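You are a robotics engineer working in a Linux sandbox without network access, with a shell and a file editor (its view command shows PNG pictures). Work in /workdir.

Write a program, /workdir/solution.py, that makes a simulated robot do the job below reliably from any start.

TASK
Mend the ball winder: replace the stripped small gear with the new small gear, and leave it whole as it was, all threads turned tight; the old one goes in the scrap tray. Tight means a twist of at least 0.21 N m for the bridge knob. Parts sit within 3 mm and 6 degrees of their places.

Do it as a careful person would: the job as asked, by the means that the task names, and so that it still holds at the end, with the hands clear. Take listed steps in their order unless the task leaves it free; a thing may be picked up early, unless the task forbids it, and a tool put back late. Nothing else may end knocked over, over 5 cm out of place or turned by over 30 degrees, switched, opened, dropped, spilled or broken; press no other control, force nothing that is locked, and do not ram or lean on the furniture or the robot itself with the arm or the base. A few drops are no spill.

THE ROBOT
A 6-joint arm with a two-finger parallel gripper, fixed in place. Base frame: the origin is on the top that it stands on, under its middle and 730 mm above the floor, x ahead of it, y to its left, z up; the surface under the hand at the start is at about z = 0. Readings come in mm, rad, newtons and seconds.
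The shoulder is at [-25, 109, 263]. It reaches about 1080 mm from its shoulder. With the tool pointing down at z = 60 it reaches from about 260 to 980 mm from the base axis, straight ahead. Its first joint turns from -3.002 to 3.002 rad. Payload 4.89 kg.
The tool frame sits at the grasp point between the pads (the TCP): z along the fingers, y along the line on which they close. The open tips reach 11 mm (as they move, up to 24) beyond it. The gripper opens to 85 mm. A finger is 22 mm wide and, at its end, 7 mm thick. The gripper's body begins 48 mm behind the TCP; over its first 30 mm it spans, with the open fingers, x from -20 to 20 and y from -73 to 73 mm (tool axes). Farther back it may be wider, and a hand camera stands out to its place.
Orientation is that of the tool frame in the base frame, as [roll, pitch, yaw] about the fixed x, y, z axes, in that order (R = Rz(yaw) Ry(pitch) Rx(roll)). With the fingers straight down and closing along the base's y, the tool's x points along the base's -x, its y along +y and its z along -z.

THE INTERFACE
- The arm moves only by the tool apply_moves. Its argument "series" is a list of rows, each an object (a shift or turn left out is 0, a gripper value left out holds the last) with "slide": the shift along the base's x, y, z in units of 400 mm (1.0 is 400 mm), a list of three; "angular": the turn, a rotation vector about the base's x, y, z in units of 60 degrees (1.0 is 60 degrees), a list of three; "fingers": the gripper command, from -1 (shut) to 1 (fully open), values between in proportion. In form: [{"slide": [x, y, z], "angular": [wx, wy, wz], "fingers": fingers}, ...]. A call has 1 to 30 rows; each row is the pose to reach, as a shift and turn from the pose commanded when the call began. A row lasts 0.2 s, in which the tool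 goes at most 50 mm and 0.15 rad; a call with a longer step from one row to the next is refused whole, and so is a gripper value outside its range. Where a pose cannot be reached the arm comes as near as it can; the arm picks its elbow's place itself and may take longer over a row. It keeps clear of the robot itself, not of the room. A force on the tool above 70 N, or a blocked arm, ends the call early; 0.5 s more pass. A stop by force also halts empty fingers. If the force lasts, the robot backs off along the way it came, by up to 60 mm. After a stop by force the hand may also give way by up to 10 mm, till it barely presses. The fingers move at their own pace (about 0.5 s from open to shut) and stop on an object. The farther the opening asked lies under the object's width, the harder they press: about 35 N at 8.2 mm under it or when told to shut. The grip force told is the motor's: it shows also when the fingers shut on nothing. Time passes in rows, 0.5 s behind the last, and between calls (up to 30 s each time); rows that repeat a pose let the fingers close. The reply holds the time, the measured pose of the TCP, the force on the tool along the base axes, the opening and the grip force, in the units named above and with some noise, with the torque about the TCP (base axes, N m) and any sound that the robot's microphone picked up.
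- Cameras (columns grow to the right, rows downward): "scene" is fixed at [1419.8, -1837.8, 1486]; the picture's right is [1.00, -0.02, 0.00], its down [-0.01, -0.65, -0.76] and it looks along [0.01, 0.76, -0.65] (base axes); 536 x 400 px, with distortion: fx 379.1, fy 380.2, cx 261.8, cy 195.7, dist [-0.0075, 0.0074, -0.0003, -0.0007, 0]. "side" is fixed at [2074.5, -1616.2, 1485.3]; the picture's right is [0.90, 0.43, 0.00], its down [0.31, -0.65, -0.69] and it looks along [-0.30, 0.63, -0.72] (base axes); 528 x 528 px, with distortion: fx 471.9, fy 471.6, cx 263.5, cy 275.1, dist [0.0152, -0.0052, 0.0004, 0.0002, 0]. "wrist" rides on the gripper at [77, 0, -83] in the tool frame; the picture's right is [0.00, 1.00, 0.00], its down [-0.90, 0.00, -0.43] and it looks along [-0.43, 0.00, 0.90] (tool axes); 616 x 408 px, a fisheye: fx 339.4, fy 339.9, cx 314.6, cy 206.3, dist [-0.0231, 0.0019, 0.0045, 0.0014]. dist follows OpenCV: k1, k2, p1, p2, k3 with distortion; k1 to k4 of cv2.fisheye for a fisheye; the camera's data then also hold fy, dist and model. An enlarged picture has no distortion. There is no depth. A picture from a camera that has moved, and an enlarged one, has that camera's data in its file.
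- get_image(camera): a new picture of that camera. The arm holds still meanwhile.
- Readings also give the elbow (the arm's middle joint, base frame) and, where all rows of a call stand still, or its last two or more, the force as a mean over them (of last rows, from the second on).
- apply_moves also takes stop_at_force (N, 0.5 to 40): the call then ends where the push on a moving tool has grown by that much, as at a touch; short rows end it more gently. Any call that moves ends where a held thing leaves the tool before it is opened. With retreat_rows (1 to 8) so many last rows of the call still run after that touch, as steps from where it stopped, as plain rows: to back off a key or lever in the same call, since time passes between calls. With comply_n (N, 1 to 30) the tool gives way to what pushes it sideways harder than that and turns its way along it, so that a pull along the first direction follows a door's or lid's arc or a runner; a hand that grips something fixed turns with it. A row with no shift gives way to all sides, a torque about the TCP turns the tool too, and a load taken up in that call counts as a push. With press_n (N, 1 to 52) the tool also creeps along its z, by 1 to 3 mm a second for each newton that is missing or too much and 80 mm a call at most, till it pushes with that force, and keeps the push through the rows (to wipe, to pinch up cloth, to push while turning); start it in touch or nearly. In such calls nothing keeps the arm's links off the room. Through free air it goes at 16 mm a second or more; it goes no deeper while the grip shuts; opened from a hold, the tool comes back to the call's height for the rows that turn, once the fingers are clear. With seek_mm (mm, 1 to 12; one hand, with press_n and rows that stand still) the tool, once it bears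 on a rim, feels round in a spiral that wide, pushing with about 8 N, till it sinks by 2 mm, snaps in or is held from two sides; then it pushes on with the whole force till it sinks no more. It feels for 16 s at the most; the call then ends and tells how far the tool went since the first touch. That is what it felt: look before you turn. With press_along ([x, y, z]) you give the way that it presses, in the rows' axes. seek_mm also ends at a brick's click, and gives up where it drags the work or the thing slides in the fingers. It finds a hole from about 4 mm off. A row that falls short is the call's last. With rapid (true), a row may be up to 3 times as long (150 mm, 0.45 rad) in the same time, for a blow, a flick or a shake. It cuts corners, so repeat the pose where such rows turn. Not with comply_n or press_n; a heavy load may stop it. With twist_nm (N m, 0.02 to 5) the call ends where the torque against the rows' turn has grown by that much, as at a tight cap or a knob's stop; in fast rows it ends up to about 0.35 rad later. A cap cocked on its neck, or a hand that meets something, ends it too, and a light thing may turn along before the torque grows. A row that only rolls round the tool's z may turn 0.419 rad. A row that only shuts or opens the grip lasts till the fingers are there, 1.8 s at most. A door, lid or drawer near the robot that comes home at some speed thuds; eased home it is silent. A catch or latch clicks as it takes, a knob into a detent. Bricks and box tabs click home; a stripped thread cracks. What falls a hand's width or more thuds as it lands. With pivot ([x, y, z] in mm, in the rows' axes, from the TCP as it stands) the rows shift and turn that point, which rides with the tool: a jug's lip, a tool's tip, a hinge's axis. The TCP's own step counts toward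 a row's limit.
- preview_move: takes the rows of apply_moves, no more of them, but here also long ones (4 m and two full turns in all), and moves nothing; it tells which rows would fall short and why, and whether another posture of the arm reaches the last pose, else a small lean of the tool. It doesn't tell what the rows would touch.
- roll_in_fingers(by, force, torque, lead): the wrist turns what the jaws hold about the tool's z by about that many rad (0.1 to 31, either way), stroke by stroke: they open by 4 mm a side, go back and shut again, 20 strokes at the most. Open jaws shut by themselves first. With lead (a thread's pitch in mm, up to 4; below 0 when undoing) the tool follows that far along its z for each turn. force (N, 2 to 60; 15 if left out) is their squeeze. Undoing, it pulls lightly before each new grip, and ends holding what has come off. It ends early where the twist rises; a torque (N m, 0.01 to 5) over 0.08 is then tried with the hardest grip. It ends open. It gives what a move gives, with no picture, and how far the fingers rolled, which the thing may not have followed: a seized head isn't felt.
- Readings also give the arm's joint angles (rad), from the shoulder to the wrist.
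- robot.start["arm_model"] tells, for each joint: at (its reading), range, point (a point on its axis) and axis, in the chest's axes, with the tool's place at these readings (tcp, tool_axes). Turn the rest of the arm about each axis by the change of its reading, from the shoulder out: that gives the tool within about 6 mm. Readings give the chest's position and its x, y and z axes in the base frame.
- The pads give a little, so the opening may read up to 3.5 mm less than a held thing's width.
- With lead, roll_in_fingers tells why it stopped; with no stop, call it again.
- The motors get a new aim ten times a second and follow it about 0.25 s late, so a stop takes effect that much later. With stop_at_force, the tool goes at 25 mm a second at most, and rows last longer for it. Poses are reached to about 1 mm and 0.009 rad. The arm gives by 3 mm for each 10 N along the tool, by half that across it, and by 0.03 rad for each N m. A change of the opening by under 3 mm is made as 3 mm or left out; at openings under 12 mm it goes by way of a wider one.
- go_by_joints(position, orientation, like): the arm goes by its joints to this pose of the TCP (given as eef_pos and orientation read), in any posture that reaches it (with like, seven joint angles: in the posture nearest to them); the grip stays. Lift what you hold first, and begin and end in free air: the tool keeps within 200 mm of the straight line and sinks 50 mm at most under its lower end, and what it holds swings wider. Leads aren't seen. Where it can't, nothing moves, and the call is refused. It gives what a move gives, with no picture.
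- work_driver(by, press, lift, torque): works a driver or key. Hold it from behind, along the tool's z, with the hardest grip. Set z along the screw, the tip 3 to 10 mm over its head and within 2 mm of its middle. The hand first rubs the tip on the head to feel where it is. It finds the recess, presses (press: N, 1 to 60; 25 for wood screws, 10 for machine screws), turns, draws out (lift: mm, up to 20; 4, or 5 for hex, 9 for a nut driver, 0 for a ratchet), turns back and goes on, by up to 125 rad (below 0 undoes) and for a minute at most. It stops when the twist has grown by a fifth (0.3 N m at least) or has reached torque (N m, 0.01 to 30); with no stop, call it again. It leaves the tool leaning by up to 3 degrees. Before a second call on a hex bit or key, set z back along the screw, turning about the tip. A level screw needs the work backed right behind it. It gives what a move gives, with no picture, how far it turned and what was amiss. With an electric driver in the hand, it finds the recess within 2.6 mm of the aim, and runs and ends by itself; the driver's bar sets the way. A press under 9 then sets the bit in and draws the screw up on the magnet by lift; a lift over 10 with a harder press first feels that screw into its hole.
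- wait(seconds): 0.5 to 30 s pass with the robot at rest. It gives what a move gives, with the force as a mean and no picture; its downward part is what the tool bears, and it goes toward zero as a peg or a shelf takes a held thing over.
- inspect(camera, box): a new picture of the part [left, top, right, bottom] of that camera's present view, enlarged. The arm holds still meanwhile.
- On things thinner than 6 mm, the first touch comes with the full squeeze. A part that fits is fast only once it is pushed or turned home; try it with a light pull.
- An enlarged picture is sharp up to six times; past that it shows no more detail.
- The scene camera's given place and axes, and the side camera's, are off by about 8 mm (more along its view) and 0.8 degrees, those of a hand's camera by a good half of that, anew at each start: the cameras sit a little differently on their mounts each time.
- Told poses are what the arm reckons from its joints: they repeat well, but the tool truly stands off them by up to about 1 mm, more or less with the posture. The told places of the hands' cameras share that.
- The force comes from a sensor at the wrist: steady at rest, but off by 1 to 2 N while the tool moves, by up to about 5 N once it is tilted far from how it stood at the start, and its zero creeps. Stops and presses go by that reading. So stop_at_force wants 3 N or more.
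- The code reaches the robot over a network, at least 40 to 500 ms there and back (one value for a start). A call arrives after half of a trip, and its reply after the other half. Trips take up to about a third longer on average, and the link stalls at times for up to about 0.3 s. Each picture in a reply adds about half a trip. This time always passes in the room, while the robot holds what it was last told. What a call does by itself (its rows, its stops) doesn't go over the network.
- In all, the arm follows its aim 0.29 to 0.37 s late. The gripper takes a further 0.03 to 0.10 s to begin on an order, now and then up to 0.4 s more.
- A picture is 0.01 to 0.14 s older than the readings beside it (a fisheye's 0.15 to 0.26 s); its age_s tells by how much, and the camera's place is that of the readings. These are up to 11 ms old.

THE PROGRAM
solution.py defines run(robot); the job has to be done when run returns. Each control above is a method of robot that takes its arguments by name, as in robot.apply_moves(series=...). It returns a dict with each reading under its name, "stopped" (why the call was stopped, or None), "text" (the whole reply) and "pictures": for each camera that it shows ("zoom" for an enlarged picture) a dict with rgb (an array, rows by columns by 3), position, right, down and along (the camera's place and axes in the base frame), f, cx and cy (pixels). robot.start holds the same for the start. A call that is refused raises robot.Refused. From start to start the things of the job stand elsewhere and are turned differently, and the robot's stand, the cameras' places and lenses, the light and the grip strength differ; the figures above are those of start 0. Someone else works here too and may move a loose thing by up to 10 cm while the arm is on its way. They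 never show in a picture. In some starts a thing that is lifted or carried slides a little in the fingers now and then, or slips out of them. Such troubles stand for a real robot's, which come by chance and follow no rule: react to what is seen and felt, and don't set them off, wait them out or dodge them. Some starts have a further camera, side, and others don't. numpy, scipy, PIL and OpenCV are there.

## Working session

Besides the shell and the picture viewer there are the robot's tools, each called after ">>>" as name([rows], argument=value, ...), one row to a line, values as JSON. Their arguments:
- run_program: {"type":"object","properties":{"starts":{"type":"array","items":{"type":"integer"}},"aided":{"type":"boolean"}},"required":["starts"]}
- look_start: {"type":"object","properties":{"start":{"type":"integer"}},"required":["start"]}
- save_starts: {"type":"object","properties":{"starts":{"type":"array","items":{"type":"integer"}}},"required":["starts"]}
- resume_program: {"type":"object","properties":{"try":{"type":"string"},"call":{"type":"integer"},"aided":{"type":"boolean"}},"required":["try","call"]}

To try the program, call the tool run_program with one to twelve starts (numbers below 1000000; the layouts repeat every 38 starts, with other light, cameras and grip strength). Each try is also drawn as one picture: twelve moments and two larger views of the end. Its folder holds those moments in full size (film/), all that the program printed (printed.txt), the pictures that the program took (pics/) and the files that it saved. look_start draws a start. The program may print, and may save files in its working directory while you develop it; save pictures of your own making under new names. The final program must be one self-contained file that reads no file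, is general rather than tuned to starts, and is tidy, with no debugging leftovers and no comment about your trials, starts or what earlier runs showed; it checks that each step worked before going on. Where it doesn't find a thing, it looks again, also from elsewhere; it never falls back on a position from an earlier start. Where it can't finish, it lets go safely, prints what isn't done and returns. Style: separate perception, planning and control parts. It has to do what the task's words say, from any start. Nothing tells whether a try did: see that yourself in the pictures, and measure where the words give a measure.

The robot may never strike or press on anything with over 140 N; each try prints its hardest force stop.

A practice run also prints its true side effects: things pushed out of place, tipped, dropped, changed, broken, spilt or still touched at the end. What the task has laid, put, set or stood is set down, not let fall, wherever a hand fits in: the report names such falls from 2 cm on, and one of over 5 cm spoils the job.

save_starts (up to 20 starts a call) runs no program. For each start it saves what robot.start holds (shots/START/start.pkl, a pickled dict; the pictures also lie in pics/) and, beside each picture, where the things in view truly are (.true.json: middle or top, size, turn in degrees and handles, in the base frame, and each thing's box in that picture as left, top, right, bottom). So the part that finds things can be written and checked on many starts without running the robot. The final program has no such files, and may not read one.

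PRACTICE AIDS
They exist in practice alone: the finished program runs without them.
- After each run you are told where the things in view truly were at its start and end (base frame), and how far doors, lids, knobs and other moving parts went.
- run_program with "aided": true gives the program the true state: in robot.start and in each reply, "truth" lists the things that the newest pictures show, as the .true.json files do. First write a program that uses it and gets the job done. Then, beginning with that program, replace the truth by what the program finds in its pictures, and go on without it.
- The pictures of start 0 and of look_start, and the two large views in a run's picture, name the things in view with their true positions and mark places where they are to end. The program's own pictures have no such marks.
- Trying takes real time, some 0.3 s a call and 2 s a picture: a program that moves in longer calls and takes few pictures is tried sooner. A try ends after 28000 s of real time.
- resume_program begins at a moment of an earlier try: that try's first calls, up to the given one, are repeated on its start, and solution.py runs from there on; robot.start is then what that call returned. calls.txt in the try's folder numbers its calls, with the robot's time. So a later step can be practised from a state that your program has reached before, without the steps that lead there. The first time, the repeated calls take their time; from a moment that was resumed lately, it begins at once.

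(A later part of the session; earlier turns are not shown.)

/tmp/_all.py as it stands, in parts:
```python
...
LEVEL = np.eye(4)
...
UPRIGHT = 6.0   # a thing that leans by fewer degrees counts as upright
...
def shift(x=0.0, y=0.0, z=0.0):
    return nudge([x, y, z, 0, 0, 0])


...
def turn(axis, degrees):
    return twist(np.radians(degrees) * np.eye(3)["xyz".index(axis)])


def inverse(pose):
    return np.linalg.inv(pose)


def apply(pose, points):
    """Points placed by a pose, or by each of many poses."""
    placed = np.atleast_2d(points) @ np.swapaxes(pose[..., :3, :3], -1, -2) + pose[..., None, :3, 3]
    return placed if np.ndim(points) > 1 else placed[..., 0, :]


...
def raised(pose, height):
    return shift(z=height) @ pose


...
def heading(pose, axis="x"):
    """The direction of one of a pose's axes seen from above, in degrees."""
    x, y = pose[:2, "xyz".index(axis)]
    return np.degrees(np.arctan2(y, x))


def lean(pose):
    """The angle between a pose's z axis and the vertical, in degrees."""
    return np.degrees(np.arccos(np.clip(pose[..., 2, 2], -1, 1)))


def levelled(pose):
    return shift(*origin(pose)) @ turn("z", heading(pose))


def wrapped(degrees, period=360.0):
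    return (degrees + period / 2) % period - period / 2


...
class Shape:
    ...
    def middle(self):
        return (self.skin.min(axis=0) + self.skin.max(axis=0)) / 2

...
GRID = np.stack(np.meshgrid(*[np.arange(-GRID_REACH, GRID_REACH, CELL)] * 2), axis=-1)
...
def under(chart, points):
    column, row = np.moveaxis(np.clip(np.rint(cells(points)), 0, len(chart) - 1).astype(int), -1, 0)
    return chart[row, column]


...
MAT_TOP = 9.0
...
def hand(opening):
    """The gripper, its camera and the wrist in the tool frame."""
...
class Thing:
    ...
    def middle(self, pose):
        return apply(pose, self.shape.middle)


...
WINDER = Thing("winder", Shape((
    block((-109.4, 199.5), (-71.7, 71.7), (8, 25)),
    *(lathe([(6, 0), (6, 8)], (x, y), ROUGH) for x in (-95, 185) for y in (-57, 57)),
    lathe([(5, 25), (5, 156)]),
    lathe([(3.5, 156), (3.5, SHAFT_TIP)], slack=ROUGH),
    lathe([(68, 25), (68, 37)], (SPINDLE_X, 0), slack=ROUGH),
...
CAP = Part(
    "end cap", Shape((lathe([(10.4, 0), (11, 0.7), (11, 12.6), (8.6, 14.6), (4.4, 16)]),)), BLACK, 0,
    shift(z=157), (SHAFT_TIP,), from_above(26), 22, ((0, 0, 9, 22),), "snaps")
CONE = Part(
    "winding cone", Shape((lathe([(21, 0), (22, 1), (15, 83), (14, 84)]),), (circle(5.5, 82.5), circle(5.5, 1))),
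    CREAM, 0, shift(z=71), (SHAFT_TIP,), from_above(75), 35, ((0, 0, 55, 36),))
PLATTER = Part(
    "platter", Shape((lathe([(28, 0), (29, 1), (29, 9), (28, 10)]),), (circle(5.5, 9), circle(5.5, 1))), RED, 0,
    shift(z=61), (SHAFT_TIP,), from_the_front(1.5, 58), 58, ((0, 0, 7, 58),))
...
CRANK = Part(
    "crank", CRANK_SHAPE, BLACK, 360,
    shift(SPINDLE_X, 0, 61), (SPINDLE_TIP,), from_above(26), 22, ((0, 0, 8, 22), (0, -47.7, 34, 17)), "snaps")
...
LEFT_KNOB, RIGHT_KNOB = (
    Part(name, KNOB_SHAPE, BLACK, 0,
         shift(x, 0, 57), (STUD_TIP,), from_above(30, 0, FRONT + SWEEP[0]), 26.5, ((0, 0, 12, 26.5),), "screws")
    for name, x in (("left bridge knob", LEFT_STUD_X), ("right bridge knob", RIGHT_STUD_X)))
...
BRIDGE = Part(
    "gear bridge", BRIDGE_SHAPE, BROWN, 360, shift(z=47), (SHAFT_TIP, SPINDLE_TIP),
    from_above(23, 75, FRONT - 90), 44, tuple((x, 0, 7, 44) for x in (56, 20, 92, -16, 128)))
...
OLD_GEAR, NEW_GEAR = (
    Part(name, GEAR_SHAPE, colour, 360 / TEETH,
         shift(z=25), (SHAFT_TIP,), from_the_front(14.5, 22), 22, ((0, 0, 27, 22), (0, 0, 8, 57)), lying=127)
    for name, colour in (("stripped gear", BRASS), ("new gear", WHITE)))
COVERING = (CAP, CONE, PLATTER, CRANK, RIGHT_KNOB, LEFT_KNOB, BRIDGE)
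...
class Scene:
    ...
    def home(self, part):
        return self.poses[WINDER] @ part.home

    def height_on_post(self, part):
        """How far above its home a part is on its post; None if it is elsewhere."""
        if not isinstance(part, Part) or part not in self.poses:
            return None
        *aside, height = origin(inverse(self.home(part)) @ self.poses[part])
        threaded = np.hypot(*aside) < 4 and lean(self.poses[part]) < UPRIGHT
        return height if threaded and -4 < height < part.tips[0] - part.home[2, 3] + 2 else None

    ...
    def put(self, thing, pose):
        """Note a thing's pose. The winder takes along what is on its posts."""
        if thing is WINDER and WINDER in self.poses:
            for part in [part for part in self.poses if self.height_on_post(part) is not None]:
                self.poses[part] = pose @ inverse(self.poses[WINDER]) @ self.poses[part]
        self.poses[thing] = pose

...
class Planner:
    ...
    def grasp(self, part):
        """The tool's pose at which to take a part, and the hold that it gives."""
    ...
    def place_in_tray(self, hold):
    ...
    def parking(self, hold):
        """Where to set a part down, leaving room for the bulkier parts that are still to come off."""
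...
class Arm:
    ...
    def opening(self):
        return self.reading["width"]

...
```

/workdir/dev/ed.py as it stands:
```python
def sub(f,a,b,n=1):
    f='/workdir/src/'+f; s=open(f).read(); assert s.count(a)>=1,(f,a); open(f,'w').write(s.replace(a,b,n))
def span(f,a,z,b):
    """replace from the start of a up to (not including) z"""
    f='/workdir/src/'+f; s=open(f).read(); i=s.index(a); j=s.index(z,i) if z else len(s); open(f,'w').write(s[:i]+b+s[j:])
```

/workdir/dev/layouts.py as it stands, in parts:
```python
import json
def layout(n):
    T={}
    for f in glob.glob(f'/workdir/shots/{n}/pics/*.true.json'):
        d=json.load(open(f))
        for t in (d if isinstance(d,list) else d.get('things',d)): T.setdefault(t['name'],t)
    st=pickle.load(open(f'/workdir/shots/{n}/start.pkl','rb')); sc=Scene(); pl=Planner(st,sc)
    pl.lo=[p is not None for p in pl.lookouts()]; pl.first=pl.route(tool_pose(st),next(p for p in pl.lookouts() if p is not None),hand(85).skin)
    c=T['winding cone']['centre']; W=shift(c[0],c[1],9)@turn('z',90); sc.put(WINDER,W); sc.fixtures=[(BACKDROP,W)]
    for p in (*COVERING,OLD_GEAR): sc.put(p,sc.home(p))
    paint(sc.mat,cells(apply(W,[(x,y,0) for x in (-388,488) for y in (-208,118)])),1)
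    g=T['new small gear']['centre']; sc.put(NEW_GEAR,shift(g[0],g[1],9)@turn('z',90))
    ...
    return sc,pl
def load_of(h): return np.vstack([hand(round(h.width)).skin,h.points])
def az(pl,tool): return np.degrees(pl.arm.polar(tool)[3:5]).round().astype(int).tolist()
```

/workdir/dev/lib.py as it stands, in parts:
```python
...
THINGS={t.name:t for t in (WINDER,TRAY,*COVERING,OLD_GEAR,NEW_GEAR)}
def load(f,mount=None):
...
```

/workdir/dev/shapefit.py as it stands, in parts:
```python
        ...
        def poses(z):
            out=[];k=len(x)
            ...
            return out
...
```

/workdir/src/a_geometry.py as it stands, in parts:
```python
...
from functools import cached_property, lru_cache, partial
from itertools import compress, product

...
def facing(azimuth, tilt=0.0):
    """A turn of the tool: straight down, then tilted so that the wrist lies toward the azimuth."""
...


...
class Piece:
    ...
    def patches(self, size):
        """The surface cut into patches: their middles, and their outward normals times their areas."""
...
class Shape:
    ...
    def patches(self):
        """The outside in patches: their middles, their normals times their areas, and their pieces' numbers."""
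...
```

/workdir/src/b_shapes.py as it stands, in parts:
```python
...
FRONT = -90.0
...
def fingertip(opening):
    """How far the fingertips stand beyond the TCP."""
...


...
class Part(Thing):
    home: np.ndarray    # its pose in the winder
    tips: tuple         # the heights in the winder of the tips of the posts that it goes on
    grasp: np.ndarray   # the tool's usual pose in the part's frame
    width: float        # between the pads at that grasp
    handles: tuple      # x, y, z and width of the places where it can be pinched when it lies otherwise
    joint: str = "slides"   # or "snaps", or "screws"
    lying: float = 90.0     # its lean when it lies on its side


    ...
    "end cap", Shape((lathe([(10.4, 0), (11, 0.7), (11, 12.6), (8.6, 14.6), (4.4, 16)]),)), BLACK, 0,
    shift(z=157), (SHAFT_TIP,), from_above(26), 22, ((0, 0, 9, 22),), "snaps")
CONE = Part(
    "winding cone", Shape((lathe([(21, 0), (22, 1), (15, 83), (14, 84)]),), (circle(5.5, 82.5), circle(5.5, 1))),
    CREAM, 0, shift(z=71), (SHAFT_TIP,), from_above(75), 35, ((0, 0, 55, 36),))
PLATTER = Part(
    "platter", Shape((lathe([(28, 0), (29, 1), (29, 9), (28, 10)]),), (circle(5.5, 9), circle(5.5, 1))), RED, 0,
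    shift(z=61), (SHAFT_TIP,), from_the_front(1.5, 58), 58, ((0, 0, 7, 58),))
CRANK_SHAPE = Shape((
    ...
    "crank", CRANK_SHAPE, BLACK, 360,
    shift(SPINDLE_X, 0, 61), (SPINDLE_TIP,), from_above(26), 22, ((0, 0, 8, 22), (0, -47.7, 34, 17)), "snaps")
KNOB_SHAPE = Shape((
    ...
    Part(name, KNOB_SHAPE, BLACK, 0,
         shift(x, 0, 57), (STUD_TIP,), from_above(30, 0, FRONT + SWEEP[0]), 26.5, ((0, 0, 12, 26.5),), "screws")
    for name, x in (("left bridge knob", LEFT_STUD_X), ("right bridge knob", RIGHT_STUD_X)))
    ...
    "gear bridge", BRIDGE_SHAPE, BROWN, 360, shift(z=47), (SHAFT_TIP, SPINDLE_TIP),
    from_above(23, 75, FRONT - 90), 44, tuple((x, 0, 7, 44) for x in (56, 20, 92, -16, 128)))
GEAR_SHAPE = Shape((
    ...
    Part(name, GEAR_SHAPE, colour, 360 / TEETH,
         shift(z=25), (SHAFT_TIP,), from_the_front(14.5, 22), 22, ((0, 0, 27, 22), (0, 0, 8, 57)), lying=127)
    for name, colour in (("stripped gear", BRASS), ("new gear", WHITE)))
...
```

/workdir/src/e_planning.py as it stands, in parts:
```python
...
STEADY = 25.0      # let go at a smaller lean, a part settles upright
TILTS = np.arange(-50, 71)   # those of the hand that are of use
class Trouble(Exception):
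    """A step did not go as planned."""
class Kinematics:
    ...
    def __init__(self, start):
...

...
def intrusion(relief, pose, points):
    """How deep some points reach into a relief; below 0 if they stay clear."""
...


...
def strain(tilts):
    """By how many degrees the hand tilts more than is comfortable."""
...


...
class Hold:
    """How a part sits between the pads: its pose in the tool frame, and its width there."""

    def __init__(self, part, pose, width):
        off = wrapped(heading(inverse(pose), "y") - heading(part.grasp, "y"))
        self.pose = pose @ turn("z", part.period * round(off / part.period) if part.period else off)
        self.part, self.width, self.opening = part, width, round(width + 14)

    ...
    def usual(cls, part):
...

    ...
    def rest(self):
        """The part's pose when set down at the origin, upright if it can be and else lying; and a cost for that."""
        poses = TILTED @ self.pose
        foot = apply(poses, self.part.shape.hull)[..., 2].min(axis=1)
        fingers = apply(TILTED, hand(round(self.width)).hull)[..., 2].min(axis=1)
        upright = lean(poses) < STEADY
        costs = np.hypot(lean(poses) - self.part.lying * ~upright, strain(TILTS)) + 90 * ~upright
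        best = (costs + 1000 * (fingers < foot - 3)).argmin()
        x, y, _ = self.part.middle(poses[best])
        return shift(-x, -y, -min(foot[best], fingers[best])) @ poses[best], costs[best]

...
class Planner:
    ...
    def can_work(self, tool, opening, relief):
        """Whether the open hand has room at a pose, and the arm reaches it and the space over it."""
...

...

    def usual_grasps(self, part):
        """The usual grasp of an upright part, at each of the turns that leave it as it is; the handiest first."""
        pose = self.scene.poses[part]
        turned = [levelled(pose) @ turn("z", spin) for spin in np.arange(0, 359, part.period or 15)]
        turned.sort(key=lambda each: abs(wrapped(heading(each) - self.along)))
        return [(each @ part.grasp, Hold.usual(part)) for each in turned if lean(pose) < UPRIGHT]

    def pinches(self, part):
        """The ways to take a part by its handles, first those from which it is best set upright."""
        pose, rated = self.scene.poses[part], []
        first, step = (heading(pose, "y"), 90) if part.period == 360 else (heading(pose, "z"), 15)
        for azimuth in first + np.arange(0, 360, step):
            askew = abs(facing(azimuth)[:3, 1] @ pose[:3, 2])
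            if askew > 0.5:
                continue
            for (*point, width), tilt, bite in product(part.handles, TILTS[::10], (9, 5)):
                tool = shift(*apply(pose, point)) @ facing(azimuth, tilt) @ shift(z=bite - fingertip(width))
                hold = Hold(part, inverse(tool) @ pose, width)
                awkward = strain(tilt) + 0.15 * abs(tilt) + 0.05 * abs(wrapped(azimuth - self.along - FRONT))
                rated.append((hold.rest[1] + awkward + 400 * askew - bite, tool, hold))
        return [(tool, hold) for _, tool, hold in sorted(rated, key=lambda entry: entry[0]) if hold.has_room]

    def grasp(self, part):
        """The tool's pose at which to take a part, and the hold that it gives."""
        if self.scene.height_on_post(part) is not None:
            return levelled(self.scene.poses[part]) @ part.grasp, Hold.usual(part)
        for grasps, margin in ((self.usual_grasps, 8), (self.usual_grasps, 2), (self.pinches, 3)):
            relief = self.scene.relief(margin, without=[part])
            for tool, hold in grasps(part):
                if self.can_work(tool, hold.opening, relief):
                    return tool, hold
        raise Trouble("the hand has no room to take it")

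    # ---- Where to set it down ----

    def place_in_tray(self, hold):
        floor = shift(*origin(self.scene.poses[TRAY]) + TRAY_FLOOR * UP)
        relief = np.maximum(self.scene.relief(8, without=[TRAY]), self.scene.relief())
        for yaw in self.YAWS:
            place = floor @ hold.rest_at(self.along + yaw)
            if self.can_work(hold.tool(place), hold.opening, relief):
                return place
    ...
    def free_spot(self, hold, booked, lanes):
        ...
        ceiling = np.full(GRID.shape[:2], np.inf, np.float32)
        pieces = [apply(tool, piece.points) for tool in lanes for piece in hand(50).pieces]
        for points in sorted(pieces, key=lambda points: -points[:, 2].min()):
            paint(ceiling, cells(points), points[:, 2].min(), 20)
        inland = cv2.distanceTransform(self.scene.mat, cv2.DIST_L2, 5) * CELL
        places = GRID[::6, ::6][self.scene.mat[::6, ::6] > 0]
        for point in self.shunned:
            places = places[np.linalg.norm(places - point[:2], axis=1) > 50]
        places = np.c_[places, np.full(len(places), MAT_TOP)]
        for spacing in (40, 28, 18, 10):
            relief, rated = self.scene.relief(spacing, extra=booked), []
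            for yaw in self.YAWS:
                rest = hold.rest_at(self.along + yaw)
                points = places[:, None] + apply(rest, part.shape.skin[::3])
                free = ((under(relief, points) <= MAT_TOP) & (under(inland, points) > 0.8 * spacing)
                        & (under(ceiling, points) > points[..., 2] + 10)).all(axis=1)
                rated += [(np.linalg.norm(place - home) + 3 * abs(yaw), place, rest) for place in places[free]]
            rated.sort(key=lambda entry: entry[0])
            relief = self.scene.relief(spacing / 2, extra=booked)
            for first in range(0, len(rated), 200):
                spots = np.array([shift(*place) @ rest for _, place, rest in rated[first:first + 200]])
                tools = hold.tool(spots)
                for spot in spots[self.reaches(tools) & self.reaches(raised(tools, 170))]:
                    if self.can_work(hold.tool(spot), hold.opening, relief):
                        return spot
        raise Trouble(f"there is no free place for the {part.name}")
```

```bash
cd /workdir && cat > /tmp/e1.py <<'EOF'
exec(open('/workdir/dev/ed.py').read())
f='e_planning.py'
span(f,'    def usual_grasps(self, part):','    def pinches(self, part):','''    def usual_grasps(self, part, pose):
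        """The usual grasp of an upright part, at each of the turns that leave it as it is; the handiest first."""
        turned = [levelled(pose) @ turn("z", spin) for spin in np.arange(0, 359, part.period or 15)]
        turned.sort(key=lambda each: abs(wrapped(heading(each) - self.along)))
        return [(each @ part.grasp, Hold.usual(part)) for each in turned if lean(pose) < UPRIGHT]

''')
sub(f,'    def pinches(self, part):','    def pinches(self, part, pose):')
sub(f,'''        pose, rated = self.scene.poses[part], []
        first, step''','''        rated = []
        first, step''')
span(f,'        if self.scene.height_on_post(part) is not None:\n            return levelled','    # ---- Where to set it down','''        pose = self.scene.poses[part]
        if self.scene.height_on_post(part) is not None:
            return levelled(pose) @ part.grasp, Hold.usual(part)
        for grasps, margin in ((self.usual_grasps, 8), (self.usual_grasps, 2), (self.pinches, 3)):
            relief = self.scene.relief(margin, without=[part])
            for tool, hold in grasps(part, pose):
                if self.can_work(tool, hold.opening, relief):
                    return tool, hold
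        raise Trouble("the hand has no room to take it")

    def next_holds(self, hold):
        """Holds of which one will be needed to take a part again that is set down from this hold."""
        part, rest = hold.part, hold.rest[0]
        if lean(rest) < STEADY:
            tools = [turn("z", spin) @ part.grasp for spin in range(0, 360, 360 if part.period == 360 else 45)]
            return [(inverse(rest) @ levelled(rest) @ tool, part.width) for tool in tools]
        return [(each.tool(LEVEL), each.width) for _, each in self.pinches(part, rest) if lean(each.rest[0]) < STEADY]

''')
sub(f,'''                    if self.can_work(hold.tool(spot), hold.opening, relief):
                        return spot''','''                    if self.can_work(hold.tool(spot), hold.opening, relief) and any(
                            self.can_work(spot @ tool, round(width + 14), relief) for tool, width in sequels):
                        return spot''')
sub(f,'''        places = np.c_[places, np.full(len(places), MAT_TOP)]
''','''        places, sequels = np.c_[places, np.full(len(places), MAT_TOP)], self.next_holds(hold)
''')
EOF
python3 /tmp/e1.py; cat > /tmp/t1.py <<'EOF'
exec(open('/workdir/dev/lib.py').read()); exec(open('/workdir/dev/layouts.py').read())
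sc,pl=layout(0)
RESTS={CAP:[turn('x',87),turn('x',180)],CONE:[turn('x',95)],CRANK:[turn('y',87),turn('x',140)],
       RIGHT_KNOB:[turn('x',40),turn('x',90),turn('x',180)],NEW_GEAR:[turn('x',90),turn('x',127),turn('x',180)]}
for p,rs in RESTS.items():
    for r in rs:
        pose=shift(400,300,0)@r; pts=apply(pose,p.shape.skin); pose=raised(pose,9-pts[:,2].min())
        t0=time.time(); L=pl.pinches(p,pose); rel=np.full(GRID.shape[:2],9,np.float32)
        ok=[(t,h) for t,h in L if intrusion(rel,t,hand(h.opening).skin)<1]
        print(p.name,round(lean(r)),len(L),len(ok),'%.1fs'%(time.time()-t0),[(az(pl,t)[1],az(pl,h.tool(h.rest[0]))[1],round(lean(h.rest[0])),h.width) for t,h in ok[:14]])
EOF
OMP_NUM_THREADS=1 python3 /tmp/t1.py
```

```text
end cap 87 260 170 0.3s [(-30, 55, 2, 22), (-20, 61, 6, 22), (50, -34, 3, 22), (60, -27, 0, 22), (-10, 62, 15, 22), (-20, 50, 17, 22), (-40, 47, 0, 22), (-10, 66, 11, 22), (40, -38, 9, 22), (0, 69, 18, 22), (0, 70, 17, 22), (30, -44, 13, 22), (20, -49, 18, 22), (-50, 37, 0, 22)]
end cap 180 624 144 0.8s [(-20, 63, 97, 22), (-20, 63, 97, 22), (-20, 63, 97, 22), (-20, 63, 97, 22), (-20, 63, 97, 22), (-20, 63, 97, 22), (-20, 63, 97, 22), (-20, 63, 97, 22), (-20, 63, 97, 22), (-20, 63, 97, 22), (-20, 63, 97, 22), (-20, 63, 97, 22), (-20, 63, 97, 22), (-20, 63, 97, 22)]
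winding cone 95 128 128 0.4s [(-30, 60, 5, 36), (-30, 60, 5, 36), (-40, 55, 0, 36), (-20, 65, 10, 36), (60, -32, 3, 36), (50, -38, 7, 36), (-40, 55, 0, 36), (-20, 65, 10, 36), (60, -32, 3, 36), (-10, 70, 15, 36), (50, -38, 7, 36), (40, -43, 12, 36), (70, -25, 0, 36), (-10, 70, 15, 36)]
crank 87 44 39 0.2s [(-30, 57, 0, 17), (50, -34, 3, 17), (60, -27, 0, 17), (40, -38, 9, 17), (-30, 57, 0, 17), (-20, 61, 6, 17), (40, -38, 9, 17), (30, -44, 13, 17), (-20, 61, 6, 17), (-40, 47, 0, 17), (-10, 66, 11, 17), (30, -44, 13, 17), (-40, 47, 0, 17), (20, -49, 18, 17)]
crank 140 92 92 0.2s [(-50, 70, 20, 22), (-50, 70, 20, 17), (70, -50, 20, 22), (70, -50, 20, 17), (-50, 70, 20, 22), (-50, 70, 20, 17), (70, -50, 20, 22), (70, -50, 20, 17), (0, 50, 90, 22), (-10, 40, 90, 22), (20, -30, 90, 22), (-20, 30, 90, 22), (0, 50, 90, 22), (10, 58, 92, 22)]
right bridge knob 40 364 350 0.6s [(0, 40, 0, 26.5), (10, -30, 0, 26.5), (-10, 30, 0, 26.5), (10, 50, 0, 26.5), (20, -20, 0, 26.5), (-20, 20, 0, 26.5), (0, 40, 0, 26.5), (30, -10, 0, 26.5), (-30, 10, 0, 26.5), (10, -30, 0, 26.5), (-10, 30, 0, 26.5), (10, 50, 0, 26.5), (20, 58, 2, 26.5), (40, 0, 0, 26.5)]
right bridge knob 90 182 175 0.3s [(-30, 58, 2, 26.5), (-30, 58, 2, 26.5), (-20, 63, 7, 26.5), (60, -30, 0, 26.5), (50, -35, 5, 26.5), (-40, 50, 0, 26.5), (-20, 63, 7, 26.5), (60, -30, 0, 26.5), (-10, 68, 12, 26.5), (50, -35, 5, 26.5), (-40, 50, 0, 26.5), (40, -40, 10, 26.5), (-10, 68, 12, 26.5), (40, -40, 10, 26.5)]
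right bridge knob 180 624 72 1.0s [(-10, 68, 102, 26.5), (-10, 68, 102, 26.5), (-10, 68, 102, 26.5), (-10, 68, 102, 26.5), (-10, 68, 102, 26.5), (-10, 68, 102, 26.5), (-10, 68, 102, 26.5), (-10, 68, 102, 26.5), (-10, 68, 102, 26.5), (-10, 68, 102, 26.5), (-10, 68, 102, 26.5), (-10, 68, 102, 26.5), (-10, 68, 102, 26.5), (-10, 68, 102, 26.5)]
new gear 90 214 214 0.5s [(-30, 58, 2, 22), (-30, 58, 2, 22), (-30, 56, 4, 57), (-20, 63, 7, 22), (60, -30, 0, 22), (-20, 61, 9, 57), (-30, 51, 9, 57), (50, -35, 5, 22), (50, -32, 8, 57), (-40, 50, 0, 22), (-20, 63, 7, 22), (-20, 63, 7, 57), (60, -30, 0, 22), (60, -30, 0, 57)]
new gear 127 276 275 0.6s [(-40, 70, 17, 22), (-40, 70, 17, 57), (60, -49, 18, 22), (60, -49, 18, 57), (-40, 70, 17, 22), (-40, 70, 17, 57), (-50, 66, 11, 22), (-50, 66, 11, 57), (60, -49, 18, 22), (60, -49, 18, 57), (70, -43, 14, 57), (-50, 66, 11, 22), (-50, 66, 11, 57), (70, -43, 14, 22)]
new gear 180 624 624 1.5s [(0, 53, 127, 57), (0, 53, 127, 57), (0, 53, 127, 57), (0, 53, 127, 57), (-10, 43, 127, 57), (0, 53, 127, 57), (0, 53, 127, 57), (0, 53, 127, 57), (-10, 43, 127, 57), (-10, 43, 127, 57), (0, 53, 127, 57), (0, 53, 127, 57), (-10, 43, 127, 57), (-20, 33, 127, 57)]
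```

```bash
cd /workdir && cat > /tmp/e1.py <<'EOF'
exec(open('/workdir/dev/ed.py').read())
f='e_planning.py'
span(f,'    def next_holds(self, hold):','    # ---- Where to set it down','''    def regrasps(self, hold):
        """The grasps that lead on once a part is set down: tool poses in its frame, each with the hand's opening."""
        part, rest = hold.part, hold.rest[0]
        if lean(rest) < STEADY:
            grasps = self.usual_grasps(part, levelled(rest))
        else:
            grasps = [(tool, each) for tool, each in self.pinches(part, rest) if lean(each.rest[0]) < STEADY]
        return [(inverse(rest) @ tool, each.opening) for tool, each in grasps[:30]]

''')
sub(f,'''self.can_work(spot @ tool, round(width + 14), relief) for tool, width in sequels):''','''self.can_work(spot @ tool, opening, relief) for tool, opening in regrasps):''')
sub(f,'places, sequels = np.c_[places, np.full(len(places), MAT_TOP)], self.next_holds(hold)','places, regrasps = np.c_[places, np.full(len(places), MAT_TOP)], self.regrasps(hold)')
EOF
python3 /tmp/e1.py; (OMP_NUM_THREADS=1 timeout 550 python3 dev/droptest.py 1 3 > /tmp/d1.txt 2>&1 &  OMP_NUM_THREADS=1 timeout 550 python3 dev/droptest.py 2 3 > /tmp/d2.txt 2>&1; wait); cut -c1-220 /tmp/d1.txt /tmp/d2.txt
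```

```text
26 crank 87 [311.  63.  12.] az -58 0s ['the hand has no room to take it']
26 right bridge knob 90 [313.  29.  14.] az -176 0s ['the hand has no room to take it']
26 gear bridge 0 [   9. -102.    5.] az 0 1s ['the hand has no room to take it']
9 end cap 87 [-10.  46.  36.] az 5 0s ['the hand has no room to take it']
9 end cap 0 [-13.  41.  33.] az 0 1s ['the hand has no room to take it']
9 right bridge knob 180 [334.  53.   9.] az 95 7s [([-55, -10], [-6, 68], 102), ([-6, 0], [0, 12], 90), ([0, -20], [25, 63], 7), 'usual']
9 new gear 180 [-124. -168.   18.] az -81 53s [([-6, 0], [-44, 53], 127), ([-44, 20], [-44, 20], 127), ([-44, -40], [7, 70], 17), 'usual']
22 winding cone 95 [  72. -100.   19.] az -89 0s ['the hand has no room to take it']
22 new gear 180 [-23. -31.  43.] az 13 75s [([-2, 0], [-39, 53], 127), ([-39, 10], [-39, 10], 127), ([-39, 0], [-39, 0], 127), ([-39, 0], [-39, 0], 127)]
('end cap', 87) [2, 0, 2]
('end cap', 180) [3, 3, 3]
('end cap', 0) [1, 0, 1]
('winding cone', 95) [2, 3, 0]
('platter', 0) [1, 1, 1]
('crank', 87) [0, 2, 2, 2, 3, 2]
('crank', 140) [3, 3, 3]
('crank', 0) [2, 2, 1]
('right bridge knob', 40) [2, 2, 2]
('right bridge knob', 90) [0, 3, 2]
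('right bridge knob', 180) [3, 4, 3]
('right bridge knob', 0) [1, 1, 1]
('gear bridge', 0) [0, 1, 1]
('new gear', 90) [2, 1, 2]
('new gear', 127) [3, 2, 2]
('new gear', 180) [3, 4, 0]
('new gear', 0) [1, 1, 1]
33 end cap 180 [ 72. -43.  45.] az -140 1s ['the hand has no room to take it']
33 new gear 180 [ -25. -126.   18.] az -114 9s [([6, 0], [43, 53], 127), ([43, 0], [43, 0], 127), ([43, 0], [43, 0], 127), ([43, 0], [43, 0], 127)]
20 end cap 180 [-19.  49.  33.] az -149 1s ['the hand has no room to take it']
20 crank 87 [296.  63.  12.] az -70 0s ['the hand has no room to take it']
20 crank 87 [342.  52.  12.] az -121 0s ['the hand has no room to take it']
20 right bridge knob 40 [332.  15.  12.] az 179 1s ['the hand has no room to take it']
20 new gear 180 [-215.  -40.   18.] az -100 114s [([-40, -10], [62, 43], 127), ([62, 20], [87, 20], 127), ([87, 0], [-18, 0], 127), ([-18, 0], [-18, 0], 127)]
22 crank 87 [224. -22.  12.] az -146 0s ['the hand has no room to take it']
22 crank 87 [279.  66.  12.] az 14 0s ['the hand has no room to take it']
22 right bridge knob 90 [338.  46.  14.] az 16 0s ['the hand has no room to take it']
22 new gear 90 [-57. -39.  52.] az -158 16s [([22, 10], [-40, -27], 127), ([-40, 0], [-40, 0], 127), ([-40, 0], [-40, 0], 127), ([-40, 0], [-40, 0], 127)]
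22 new gear 127 [-151. -155.   19.] az 164 19s [([-16, 0], [-40, 0], 127), ([-40, 0], [-40, 0], 127), ([-40, 0], [-40, 0], 127), ([-40, 0], [-40, 0], 127)]
22 new gear 180 [-194.  -64.   18.] az 171 63s [([6, 0], [-41, 53], 127), ([-41, 10], [-41, 10], 127), ([-41, -40], [1, 70], 17), 'usual']
('end cap', 87) [2, 2, 2]
('end cap', 180) [0, 0, 3]
('end cap', 0) [2, 1, 1]
('winding cone', 95) [2, 3, 2]
('platter', 0) [1, 1, 1]
('crank', 87) [2, 2, 0, 0, 0, 0]
('crank', 140) [3, 3, 3]
('crank', 0) [1, 1, 1]
('right bridge knob', 40) [2, 0, 2]
('right bridge knob', 90) [2, 2, 0]
('right bridge knob', 180) [3, 3, 3]
('right bridge knob', 0) [1, 1, 1]
('gear bridge', 0) [1, 1, 1]
('new gear', 90) [1, 1, 0]
('new gear', 127) [2, 2, 0]
('new gear', 180) [0, 0, 4]
('new gear', 0) [1, 1, 1]
```

```bash
cd /workdir && cat > dev/noroom.py <<'EOF'
exec(open('/workdir/dev/lib.py').read()); exec(open('/workdir/dev/layouts.py').read())
# collects random drop scenes into /workdir/dev/drops.pk
rng=np.random.default_rng(5)
RESTS={CAP:[turn('x',87),turn('x',180),LEVEL],CONE:[turn('x',95)]*3,PLATTER:[LEVEL]*2,CRANK:[turn('y',87),turn('y',-87),turn('x',140),LEVEL],
       RIGHT_KNOB:[turn('x',40),turn('x',180),LEVEL],LEFT_KNOB:[turn('x',40),turn('x',180),LEVEL],BRIDGE:[LEVEL],OLD_GEAR:[turn('x',127),LEVEL],NEW_GEAR:[turn('x',127),LEVEL]}
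out=[]
for n in rng.permutation(38)[:14]:
    sc,pl=layout(n); W=sc.poses[WINDER]
    for p in (*COVERING,OLD_GEAR,NEW_GEAR):
        h=Hold.usual(p); keep=sc.poses.pop(p)
        spot=keep if p is NEW_GEAR else pl.place_in_tray(h) if p is OLD_GEAR else pl.parking(h); R=sc.relief()
        for k,rest in enumerate(RESTS.get(p,[])):
            for _ in range(300):
                a,b=p.middle(sc.home(p)),p.middle(spot); xy=(a+rng.uniform(0,1)*(b-a))[:2]+rng.normal(size=2)*50
                pose=shift(*xy,0)@turn('z',rng.uniform(0,360) if p is not BRIDGE else 90+rng.normal()*15)@rest@shift(*-p.shape.middle)
                pts=apply(pose,p.shape.skin); g=under(R,pts)
                if np.ptp(g)<0.1 and g.max()>5 and g.max()<60 and g.max()!=13: break
            else: continue
            pose=raised(pose,g.max()-pts[:,2].min())
            out.append((n,p.name,pose,{t.name:q for t,q in sc.poses.items()}))
        sc.put(p,levelled(spot))
pickle.dump(out,open('/workdir/dev/drops.pk','wb')); print(len(out))
EOF
cat > dev/noroom2.py <<'EOF'
exec(open('/workdir/dev/lib.py').read()); exec(open('/workdir/dev/layouts.py').read())
D=pickle.load(open('/workdir/dev/drops.pk','rb')); L={}; bad=0
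for i,(n,name,pose,poses) in enumerate(D):
    if n not in L: L[n]=layout(n)
    sc,pl=L[n]; p=THINGS[name]; sc.poses={THINGS[k]:v for k,v in poses.items()}; sc.poses[p]=pose; W=sc.poses[WINDER]
    try: pl.grasp(p)
    except Trouble as e:
        bad+=1; why=[]
        for t in list(sc.poses):
            if t is p: continue
            q=sc.poses.pop(t) if t is not WINDER else None
            if q is None: continue
            try: pl.grasp(p); why.append(t.name)
            except Trouble: pass
            sc.poses[t]=q
        f=sc.fixtures; sc.fixtures=[]
        try: pl.grasp(p); why.append('BACKDROP')
        except Trouble: pass
        sc.fixtures=f
        print(i,n,name,round(lean(pose)),apply(inverse(W),p.middle(pose)).round(),'az',round(heading(inverse(W)@pose,'z')),why,flush=True)
print(bad,len(D))
EOF
export OMP_NUM_THREADS=1; time python3 dev/noroom.py; time python3 dev/noroom2.py
```

```text
322
3 6 winding cone 95 [225. -31.  19.] az -100 []
9 6 crank 87 [215. -20.  12.] az -140 []
23 31 end cap 87 [169. -52.  36.] az 54 []
25 31 end cap 0 [  4. -85.   8.] az 0 []
31 31 crank 87 [227. -29.  12.] az 128 ['winding cone']
40 31 left bridge knob 0 [-55.  51.  34.] az 0 ['gear bridge', 'BACKDROP']
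55 17 crank 87 [224.  10.  12.] az -170 []
62 17 left bridge knob 180 [-127.   10.    9.] az 106 []
69 2 end cap 87 [169. -96.  11.] az 163 []
92 24 end cap 87 [ 33. -87.  11.] az 154 []
101 24 crank 87 [220. -58.  12.] az -168 []
123 36 crank 87 [244. -10.  12.] az 10 ['winding cone']
124 36 crank 87 [300.   1.  12.] az -163 []
139 27 end cap 180 [65. 89.  8.] az -96 []
142 27 winding cone 95 [265. -53.  19.] az -116 ['scrap tray']
146 27 crank 87 [437.  50.  12.] az 85 []
148 27 crank 140 [302.  51.  38.] az -167 ['winding cone']
166 12 winding cone 95 [309. -63.  19.] az 171 ['scrap tray']
170 12 crank 87 [286. -76.  12.] az 43 ['scrap tray']
185 9 end cap 180 [-17.  55.  33.] az -74 ['BACKDROP']
189 9 winding cone 95 [193.  91.  19.] az 174 []
193 9 crank 87 [363.  -9.  12.] az 146 ['scrap tray']
207 7 end cap 87 [-32. -81.  11.] az 102 []
219 7 right bridge knob 40 [217.  -6.  12.] az -162 []
233 34 winding cone 95 [233.  43.  19.] az 78 ['BACKDROP']
238 34 crank 87 [326.   0.  12.] az 9 ['scrap tray']
239 34 crank 87 [237.  74.  12.] az 5 ['BACKDROP']
262 35 crank 87 [ 151. -109.   12.] az -9 []
263 35 crank 140 [321.  28.  38.] az 92 ['winding cone']
285 32 crank 87 [331. -21.  12.] az 98 ['winding cone']
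289 32 right bridge knob 180 [72. 38. 46.] az 10 ['gear bridge']
300 11 end cap 180 [ 73. -90.   8.] az -19 []
308 11 crank 87 [204.  77.  12.] az -108 []
33 322
real	2m22.218s
user	2m20.208s
sys	0m1.140s

real	5m27.300s
user	5m25.391s
sys	0m0.877s
```

```bash
cd /workdir && cat > /tmp/e1.py <<'EOF'
exec(open('/workdir/dev/ed.py').read())
f='e_planning.py'
span(f,'    def pinches(self, part, pose):','    def grasp(self, part):','''    def pinches(self, part, pose, cramped=False):
        """The ways to take a part by its handles, first those from which it is best set upright.

        In a cramped place the hand opens less, and may take the part askew or off its middle just to get it out.
        """
        rated, bites = [], ((0, 5), (-6, 5), (6, 5)) if cramped else ((0, 9), (0, 5))
        for azimuth in heading(pose, "y" if part.period == 360 else "z") + np.arange(0, 360, 15):
            pads = np.abs(facing(azimuth)[:3, 1] @ pose[:3, :3])
            askew = max(pads[2], pads[:2].min() * (part.period == 360))
            if askew > 0.3 and not cramped:
                continue
            for handle, tilt, (aside, bite) in product(part.handles, TILTS[::10], bites):
                tips = shift(*apply(pose, handle)) @ facing(azimuth, tilt) @ shift(aside, 0, bite)
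                x, y, z = apply(inverse(tips) @ pose, part.shape.patches[0]).T
                gripped = y[(np.abs(x) < 11) & (np.abs(z + 18) < 18)]
                if len(gripped) and 6 < np.ptp(gripped) < 70:
                    tool = tips @ shift(0, (gripped.min() + gripped.max()) / 2, -fingertip(np.ptp(gripped)))
                    hold = Hold(part, inverse(tool) @ pose, np.ptp(gripped), 8 if cramped else 14)
                    awkward = strain(tilt) + 0.15 * abs(tilt) + 0.05 * abs(wrapped(azimuth - self.along - FRONT))
                    rated.append((hold.rest[1] + awkward + 400 * askew + abs(aside) - bite, tool, hold))
        return ((tool, hold) for _, tool, hold in sorted(rated, key=lambda entry: entry[0]) if hold.has_room)

''')
sub(f,'''((self.usual_grasps, 8), (self.usual_grasps, 2), (self.pinches, 3)):''','''((self.usual_grasps, 8), (self.usual_grasps, 2), (self.pinches, 3),
                               (partial(self.pinches, cramped=True), 0)):''')
sub(f,'''            grasps = [(tool, each) for tool, each in self.pinches(part, rest) if lean(each.rest[0]) < STEADY]
        return [(inverse(rest) @ tool, each.opening) for tool, each in grasps[:30]]''','''            grasps = ((tool, each) for tool, each in self.pinches(part, rest) if lean(each.rest[0]) < STEADY)
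        return [(inverse(rest) @ tool, each.opening) for tool, each in islice(grasps, 30)]''')
sub(f,'def __init__(self, part, pose, width):','def __init__(self, part, pose, width, play=14):')
sub(f,'part, width, round(width + 14)','part, width, round(width + play)')
sub(f,'strain(TILTS)) + 90 * ~upright','strain(TILTS)) + 90 * ~upright + 0.02 * np.abs(TILTS)')
sub('a_geometry.py','import compress, product','import compress, islice, product')
f='b_shapes.py'
sub(f,'# x, y, z and width of the places where it can be pinched when it lies otherwise','# the points at which it can be pinched when it lies otherwise')
sub(f,'((0, 0, 9, 22),)','((0, 0, 8),)')
sub(f,'((0, 0, 55, 36),)','((0, 0, 55), (0, 0, 30), (0, 0, 72))')
sub(f,'((0, 0, 7, 58),)','((0, 0, 7),)')
sub(f,'((0, 0, 8, 22), (0, -47.7, 34, 17))','((0, 0, 8), (0, -47.7, 34), (0, -25, 7))')
sub(f,'((0, 0, 12, 26.5),)','((0, 0, 12),)')
sub(f,'tuple((x, 0, 7, 44) for x','tuple((x, 0, 7) for x')
sub(f,'((0, 0, 27, 22), (0, 0, 8, 57))','((0, 0, 27), (0, 0, 8))')
EOF
python3 /tmp/e1.py; sed -i 's/L=pl.pinches(p,pose)/L=list(pl.pinches(p,pose))/; s/,h.width) for t,h in ok\[:14\]/,round(h.width,1)) for t,h in ok[:8]/' /tmp/t1.py; export OMP_NUM_THREADS=1; python3 /tmp/t1.py | sed 's/np.float64//g'; sed -i 's/^        bad+=1; why=\[\]/        bad+=1; why=[]; print(i,n,name,round(lean(pose)),apply(inverse(W),p.middle(pose)).round(),"az",round(heading(inverse(W)@pose,"z")),flush=True); continue/; s/^for i,(n,name,pose,poses) in enumerate(D):/for i,(n,name,pose,poses) in enumerate(D):\n    if i not in (3,9,23,25,31,40,55,62,69,92,101,123,124,139,142,146,148,166,170,185,189,193,207,219,233,238,239,262,263,285,289,300,308) and not sys.argv[1:]: continue/' dev/noroom2.py; time python3 dev/noroom2.py
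```

```text
end cap 87 156 102 0.3s [(-30, 50, 7, (21.7)), (50, -33, 4, (21.7)), (-20, 58, 9, (21.7)), (60, -27, 0, (21.7)), (-10, 66, 11, (21.7)), (40, -38, 9, (21.7)), (0, 66, 21, (21.7)), (-40, 43, 4, (21.7))]
end cap 180 624 144 1.2s [(-20, 63, 97, (21.7)), (-20, 63, 97, (21.7)), (-20, 63, 97, (21.7)), (-20, 63, 97, (21.9)), (-20, 63, 97, (21.9)), (-20, 63, 97, (21.8)), (-20, 63, 97, (21.8)), (-20, 63, 97, (21.9))]
winding cone 95 422 422 1.2s [(-30, 60, 5, (35.6)), (-30, 60, 5, (38.9)), (-30, 60, 5, (32.2)), (-30, 60, 5, (33.9)), (-30, 60, 5, (38.9)), (-30, 60, 5, (32.2)), (-40, 55, 0, (33.9)), (-40, 55, 0, (38.9))]
crank 87 345 305 1.0s [(-30, 56, 1, (15.7)), (50, -33, 4, (65.7)), (50, -33, 4, (15.7)), (50, -33, 4, (65.7)), (60, -27, 0, (66.3)), (60, -27, 0, (15.7)), (60, -27, 0, (66.3)), (-30, 56, 1, (15.7))]
crank 140 418 418 0.9s [(-50, 70, 20, (21.9)), (-50, 70, 20, (16.0)), (-50, 70, 20, (21.9)), (70, -50, 20, (21.9)), (70, -50, 20, (16.0)), (70, -50, 20, (21.8)), (-50, 70, 20, (21.9)), (-50, 70, 20, (16.0))]
right bridge knob 40 156 150 0.3s [(0, 40, 0, (27.8)), (10, -30, 0, (27.8)), (-10, 30, 0, (27.8)), (10, 50, 0, (27.8)), (20, -20, 0, (27.8)), (-20, 20, 0, (27.8)), (30, -10, 0, (27.8)), (-30, 10, 0, (27.8))]
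right bridge knob 90 156 150 0.3s [(-30, 58, 2, (27.8)), (-30, 58, 2, (27.8)), (60, -30, 0, (27.8)), (-20, 63, 7, (27.8)), (50, -35, 5, (27.8)), (-40, 50, 0, (27.8)), (60, -30, 0, (27.8)), (-20, 63, 7, (27.8))]
right bridge knob 180 624 72 1.3s [(-10, 68, 102, (27.7)), (-10, 68, 102, (28.0)), (-10, 68, 102, (28.0)), (-10, 68, 102, (28.1)), (-10, 68, 102, (28.1)), (-10, 68, 102, (28.1)), (-10, 68, 102, (28.1)), (-10, 68, 102, (28.1))]
new gear 90 308 308 0.7s [(-30, 58, 2, (20.9)), (-30, 58, 2, (20.9)), (60, -30, 0, (20.9)), (-30, 56, 4, (53.5)), (-20, 63, 7, (20.9)), (-20, 61, 9, (53.5)), (-30, 51, 9, (53.5)), (50, -35, 5, (20.9))]
new gear 127 307 297 0.6s [(-40, 70, 17, (20.9)), (-40, 70, 17, (53.5)), (60, -48, 19, (20.9)), (60, -48, 19, (53.5)), (-40, 70, 17, (20.9)), (-40, 70, 17, (53.5)), (-50, 66, 11, (20.9)), (-50, 66, 11, (53.5))]
new gear 180 1246 998 2.3s [(0, 53, 127, (53.6)), (0, 53, 127, (53.6)), (0, 53, 127, (53.7)), (0, 53, 127, (53.7)), (0, 53, 127, (53.7)), (0, 53, 127, (53.7)), (-10, 43, 127, (53.6)), (-10, 43, 127, (53.6))]
189 9 winding cone 95 [193.  91.  19.] az 174
300 11 end cap 180 [ 73. -90.   8.] az -19
2 322
real	1m5.015s
user	1m4.377s
sys	0m0.191s
```

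```bash
cd /workdir && python3 - <<'EOF'
exec(open('/workdir/dev/ed.py').read())
sub('e_planning.py','''                    rated.append((hold.rest[1] + awkward + 400 * askew + abs(aside) - bite, tool, hold))''','''                    loose = 400 * askew + abs(aside) - bite + 0.1 * hold.width
                    rated.append((hold.rest[1] + awkward + loose, tool, hold))''')
EOF
cat > /tmp/t2.py <<'EOF'
exec(open('/workdir/dev/lib.py').read()); exec(open('/workdir/dev/layouts.py').read())
sc,pl=layout(22); W=sc.poses[WINDER]
for p in (*COVERING,OLD_GEAR):
    h=Hold.usual(p); sc.poses.pop(p); sc.put(p,levelled(pl.place_in_tray(h) if p is OLD_GEAR else pl.parking(h)))
p=NEW_GEAR
pose=W@shift(-151,-155,0)@turn('z',74+90)@turn('x',127)@shift(*-p.shape.middle); pose=raised(pose,9-apply(pose,p.shape.skin)[:,2].min())
for k in range(3):
    sc.put(p,pose); t0=time.time(); tool,h=pl.grasp(p); del sc.poses[p]
    print('grasp',az(pl,tool),lean(h.rest[0]),h.rest[1],time.time()-t0)
    if h.is_usual: break
    place=pl.parking(h); print('place',apply(inverse(W),p.middle(place)),az(pl,h.tool(place)),lean(place),time.time()-t0)
    rel=sc.relief(5)
    print([(az(pl,place@t),round(intrusion(rel,place@t,hand(o).skin)),bool(pl.can_work(place@t,o,rel))) for t,o in pl.regrasps(h)][:30])
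    pose=raised(levelled(place),9-place[2,3]) if lean(place)<STEADY else place
    print([(az(pl,t),round(lean(e.rest[0])),bool(pl.can_work(t,e.opening,rel))) for t,e in islice(pl.pinches(p,pose),20)])
EOF
OMP_NUM_THREADS=1 python3 /tmp/t2.py | cut -c1-900
```

```text
grasp [-16, 0] 127.00000000000004 90.00000000000004 0.3248467445373535
place [-302.   -139.     18.87] [-40, 0] 127.00000000000004 1.892251968383789
[([-40, -40], 0, False), ([-40, -40], -13, False), ([-40, -40], -3, False), ([-40, -50], 0, False), ([-40, -40], -16, False), ([-40, -50], -13, False), ([-40, -50], -2, False), ([140, 60], 10, False), ([-40, -50], -15, False), ([140, 60], -8, False), ([140, 60], 11, False), ([140, 70], 64, False), ([140, 60], -7, False), ([140, 70], 48, False), ([140, 70], 64, False), ([140, 70], 46, False), ([-25, -40], -1, False), ([-55, -40], -1, True), ([-25, -40], -13, False), ([-55, -40], -13, True), ([-25, -40], -4, False), ([-55, -40], -4, True), ([-25, -40], -16, False), ([-55, -40], -16, True), ([-25, -50], 0, False), ([-55, -50], 0, False), ([-25, -50], -13, False), ([-55, -50], -13, True), ([155, 60], 2, False), ([125, 60], 0, False)]
[([-40, -40], 17, False), ([-40, -40], 17, False), ([-40, -40], 17, False), ([-40, -50], 11, False), ([140, 60], 19, False), ([-40, -40], 17, False), ([-40, -50], 11, False), ([-40, -50], 11, False), ([140, 60], 19, False), ([140, 60], 19, False), ([140, 70], 14, False), ([-40, -50], 11, False), ([140, 60], 19, False), ([140, 70], 14, False), ([140, 70], 14, False), ([140, 70], 14, False), ([-40, 0], 127, True), ([-40, 0], 127, True), ([-40, -10], 127, True), ([-40, 10], 127, True)]
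grasp [-40, 0] 127.00000000000004 90.00000000000004 0.3255186080932617
place [-302.   -139.     18.87] [-40, 0] 127.00000000000004 1.7823741436004639
[([-40, -40], 0, False), ([-40, -40], -13, False), ([-40, -40], -3, False), ([-40, -50], 0, False), ([-40, -40], -16, False), ([-40, -50], -13, False), ([-40, -50], -2, False), ([140, 60], 10, False), ([-40, -50], -15, False), ([140, 60], -8, False), ([140, 60], 11, False), ([140, 70], 64, False), ([140, 60], -7, False), ([140, 70], 48, False), ([140, 70], 64, False), ([140, 70], 46, False), ([-25, -40], -1, False), ([-55, -40], -1, True), ([-25, -40], -13, False), ([-55, -40], -13, True), ([-25, -40], -4, False), ([-55, -40], -4, True), ([-25, -40], -16, False), ([-55, -40], -16, True), ([-25, -50], 0, False), ([-55, -50], 0, False), ([-25, -50], -13, False), ([-55, -50], -13, True), ([155, 60], 2, False), ([125, 60], 0, False)]
[([-40, -40], 17, False), ([-40, -40], 17, False), ([-40, -40], 17, False), ([-40, -50], 11, False), ([140, 60], 19, False), ([-40, -40], 17, False), ([-40, -50], 11, False), ([-40, -50], 11, False), ([140, 60], 19, False), ([140, 60], 19, False), ([140, 70], 14, False), ([-40, -50], 11, False), ([140, 60], 19, False), ([140, 70], 14, False), ([140, 70], 14, False), ([140, 70], 14, False), ([-40, 0], 127, True), ([-40, 0], 127, True), ([-40, -10], 127, True), ([-40, 10], 127, True)]
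grasp [-40, 0] 127.00000000000004 90.00000000000004 0.29434990882873535
place [-302.   -139.     18.87] [-40, 0] 127.00000000000004 1.6213486194610596
[([-40, -40], 0, False), ([-40, -40], -13, False), ([-40, -40], -3, False), ([-40, -50], 0, False), ([-40, -40], -16, False), ([-40, -50], -13, False), ([-40, -50], -2, False), ([140, 60], 10, False), ([-40, -50], -15, False), ([140, 60], -8, False), ([140, 60], 11, False), ([140, 70], 64, False), ([140, 60], -7, False), ([140, 70], 48, False), ([140, 70], 64, False), ([140, 70], 46, False), ([-25, -40], -1, False), ([-55, -40], -1, True), ([-25, -40], -13, False), ([-55, -40], -13, True), ([-25, -40], -4, False), ([-55, -40], -4, True), ([-25, -40], -16, False), ([-55, -40], -16, True), ([-25, -50], 0, False), ([-55, -50], 0, False), ([-25, -50], -13, False), ([-55, -50], -13, True), ([155, 60], 2, False), ([125, 60], 0, False)]
[([-40, -40], 17, False), ([-40, -40], 17, False), ([-40, -40], 17, False), ([-40, -50], 11, False), ([140, 60], 19, False), ([-40, -40], 17, False), ([-40, -50], 11, False), ([-40, -50], 11, False), ([140, 60], 19, False), ([140, 60], 19, False), ([140, 70], 14, False), ([-40, -50], 11, False), ([140, 60], 19, False), ([140, 70], 14, False), ([140, 70], 14, False), ([140, 70], 14, False), ([-40, 0], 127, True), ([-40, 0], 127, True), ([-40, -10], 127, True), ([-40, 10], 127, True)]
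```

```bash
cd /workdir && sed -i 's/if askew > 0.3 and not cramped:/if askew > 0.1 and not cramped:/' src/e_planning.py; export OMP_NUM_THREADS=1; (timeout 560 python3 dev/droptest.py 3 4 > /tmp/d1.txt 2>&1 &  timeout 560 python3 dev/droptest.py 2 4 > /tmp/d2.txt 2>&1; wait); cut -c1-220 /tmp/d1.txt /tmp/d2.txt | grep -v "^(" ; grep -h "^(" /tmp/d1.txt /tmp/d2.txt | sort | tr '\n' ' '
```

```text
33 end cap 180 [ 72. -43.  45.] az -140 3s ['the hand has no room to take it']
33 crank 140 [242.  55.  38.] az 14 37s ['there is no free place for the crank']
20 end cap 180 [-19.  49.  33.] az -149 3s ['the hand has no room to take it']
('crank', 0) [1, 1, 1, 2] ('crank', 0) [1, 2, 1, 2] ('crank', 140) [0, 3, 3, 3] ('crank', 140) [3, 3, 3, 3] ('crank', 87) [2, 2, 3, 2, 2, 2, 2, 2] ('crank', 87) [2, 2, 3, 2, 3, 3, 2, 2] ('end cap', 0) [1, 1, 1, 1] ('end cap', 0) [2, 1, 1, 1] ('end cap', 180) [0, 0, 3, 3] ('end cap', 180) [3, 3, 3, 3] ('end cap', 87) [2, 2, 2, 2] ('end cap', 87) [3, 2, 2, 3] ('gear bridge', 0) [1, 1, 1, 1] ('gear bridge', 0) [1, 1, 1, 1] ('new gear', 0) [1, 1, 1, 1] ('new gear', 0) [1, 1, 1, 1] ('new gear', 127) [2, 2, 3, 2] ('new gear', 127) [2, 3, 2, 3] ('new gear', 180) [3, 3, 3, 3] ('new gear', 180) [3, 3, 3, 3] ('new gear', 90) [1, 2, 2, 1] ('new gear', 90) [1, 2, 3, 1] ('platter', 0) [1, 1, 1, 1] ('platter', 0) [1, 1, 1, 2] ('right bridge knob', 0) [1, 1, 1, 1] ('right bridge knob', 0) [1, 1, 1, 1] ('right bridge knob', 180) [3, 3, 3, 3] ('right bridge knob', 180) [3, 3, 3, 3] ('right bridge knob', 40) [2, 2, 3, 3] ('right bridge knob', 40) [2, 3, 2, 2] ('right bridge knob', 90) [2, 2, 2, 2] ('right bridge knob', 90) [2, 2, 3, 3] ('winding cone', 95) [2, 2, 2, 2] ('winding cone', 95) [2, 2, 2, 2] 
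```

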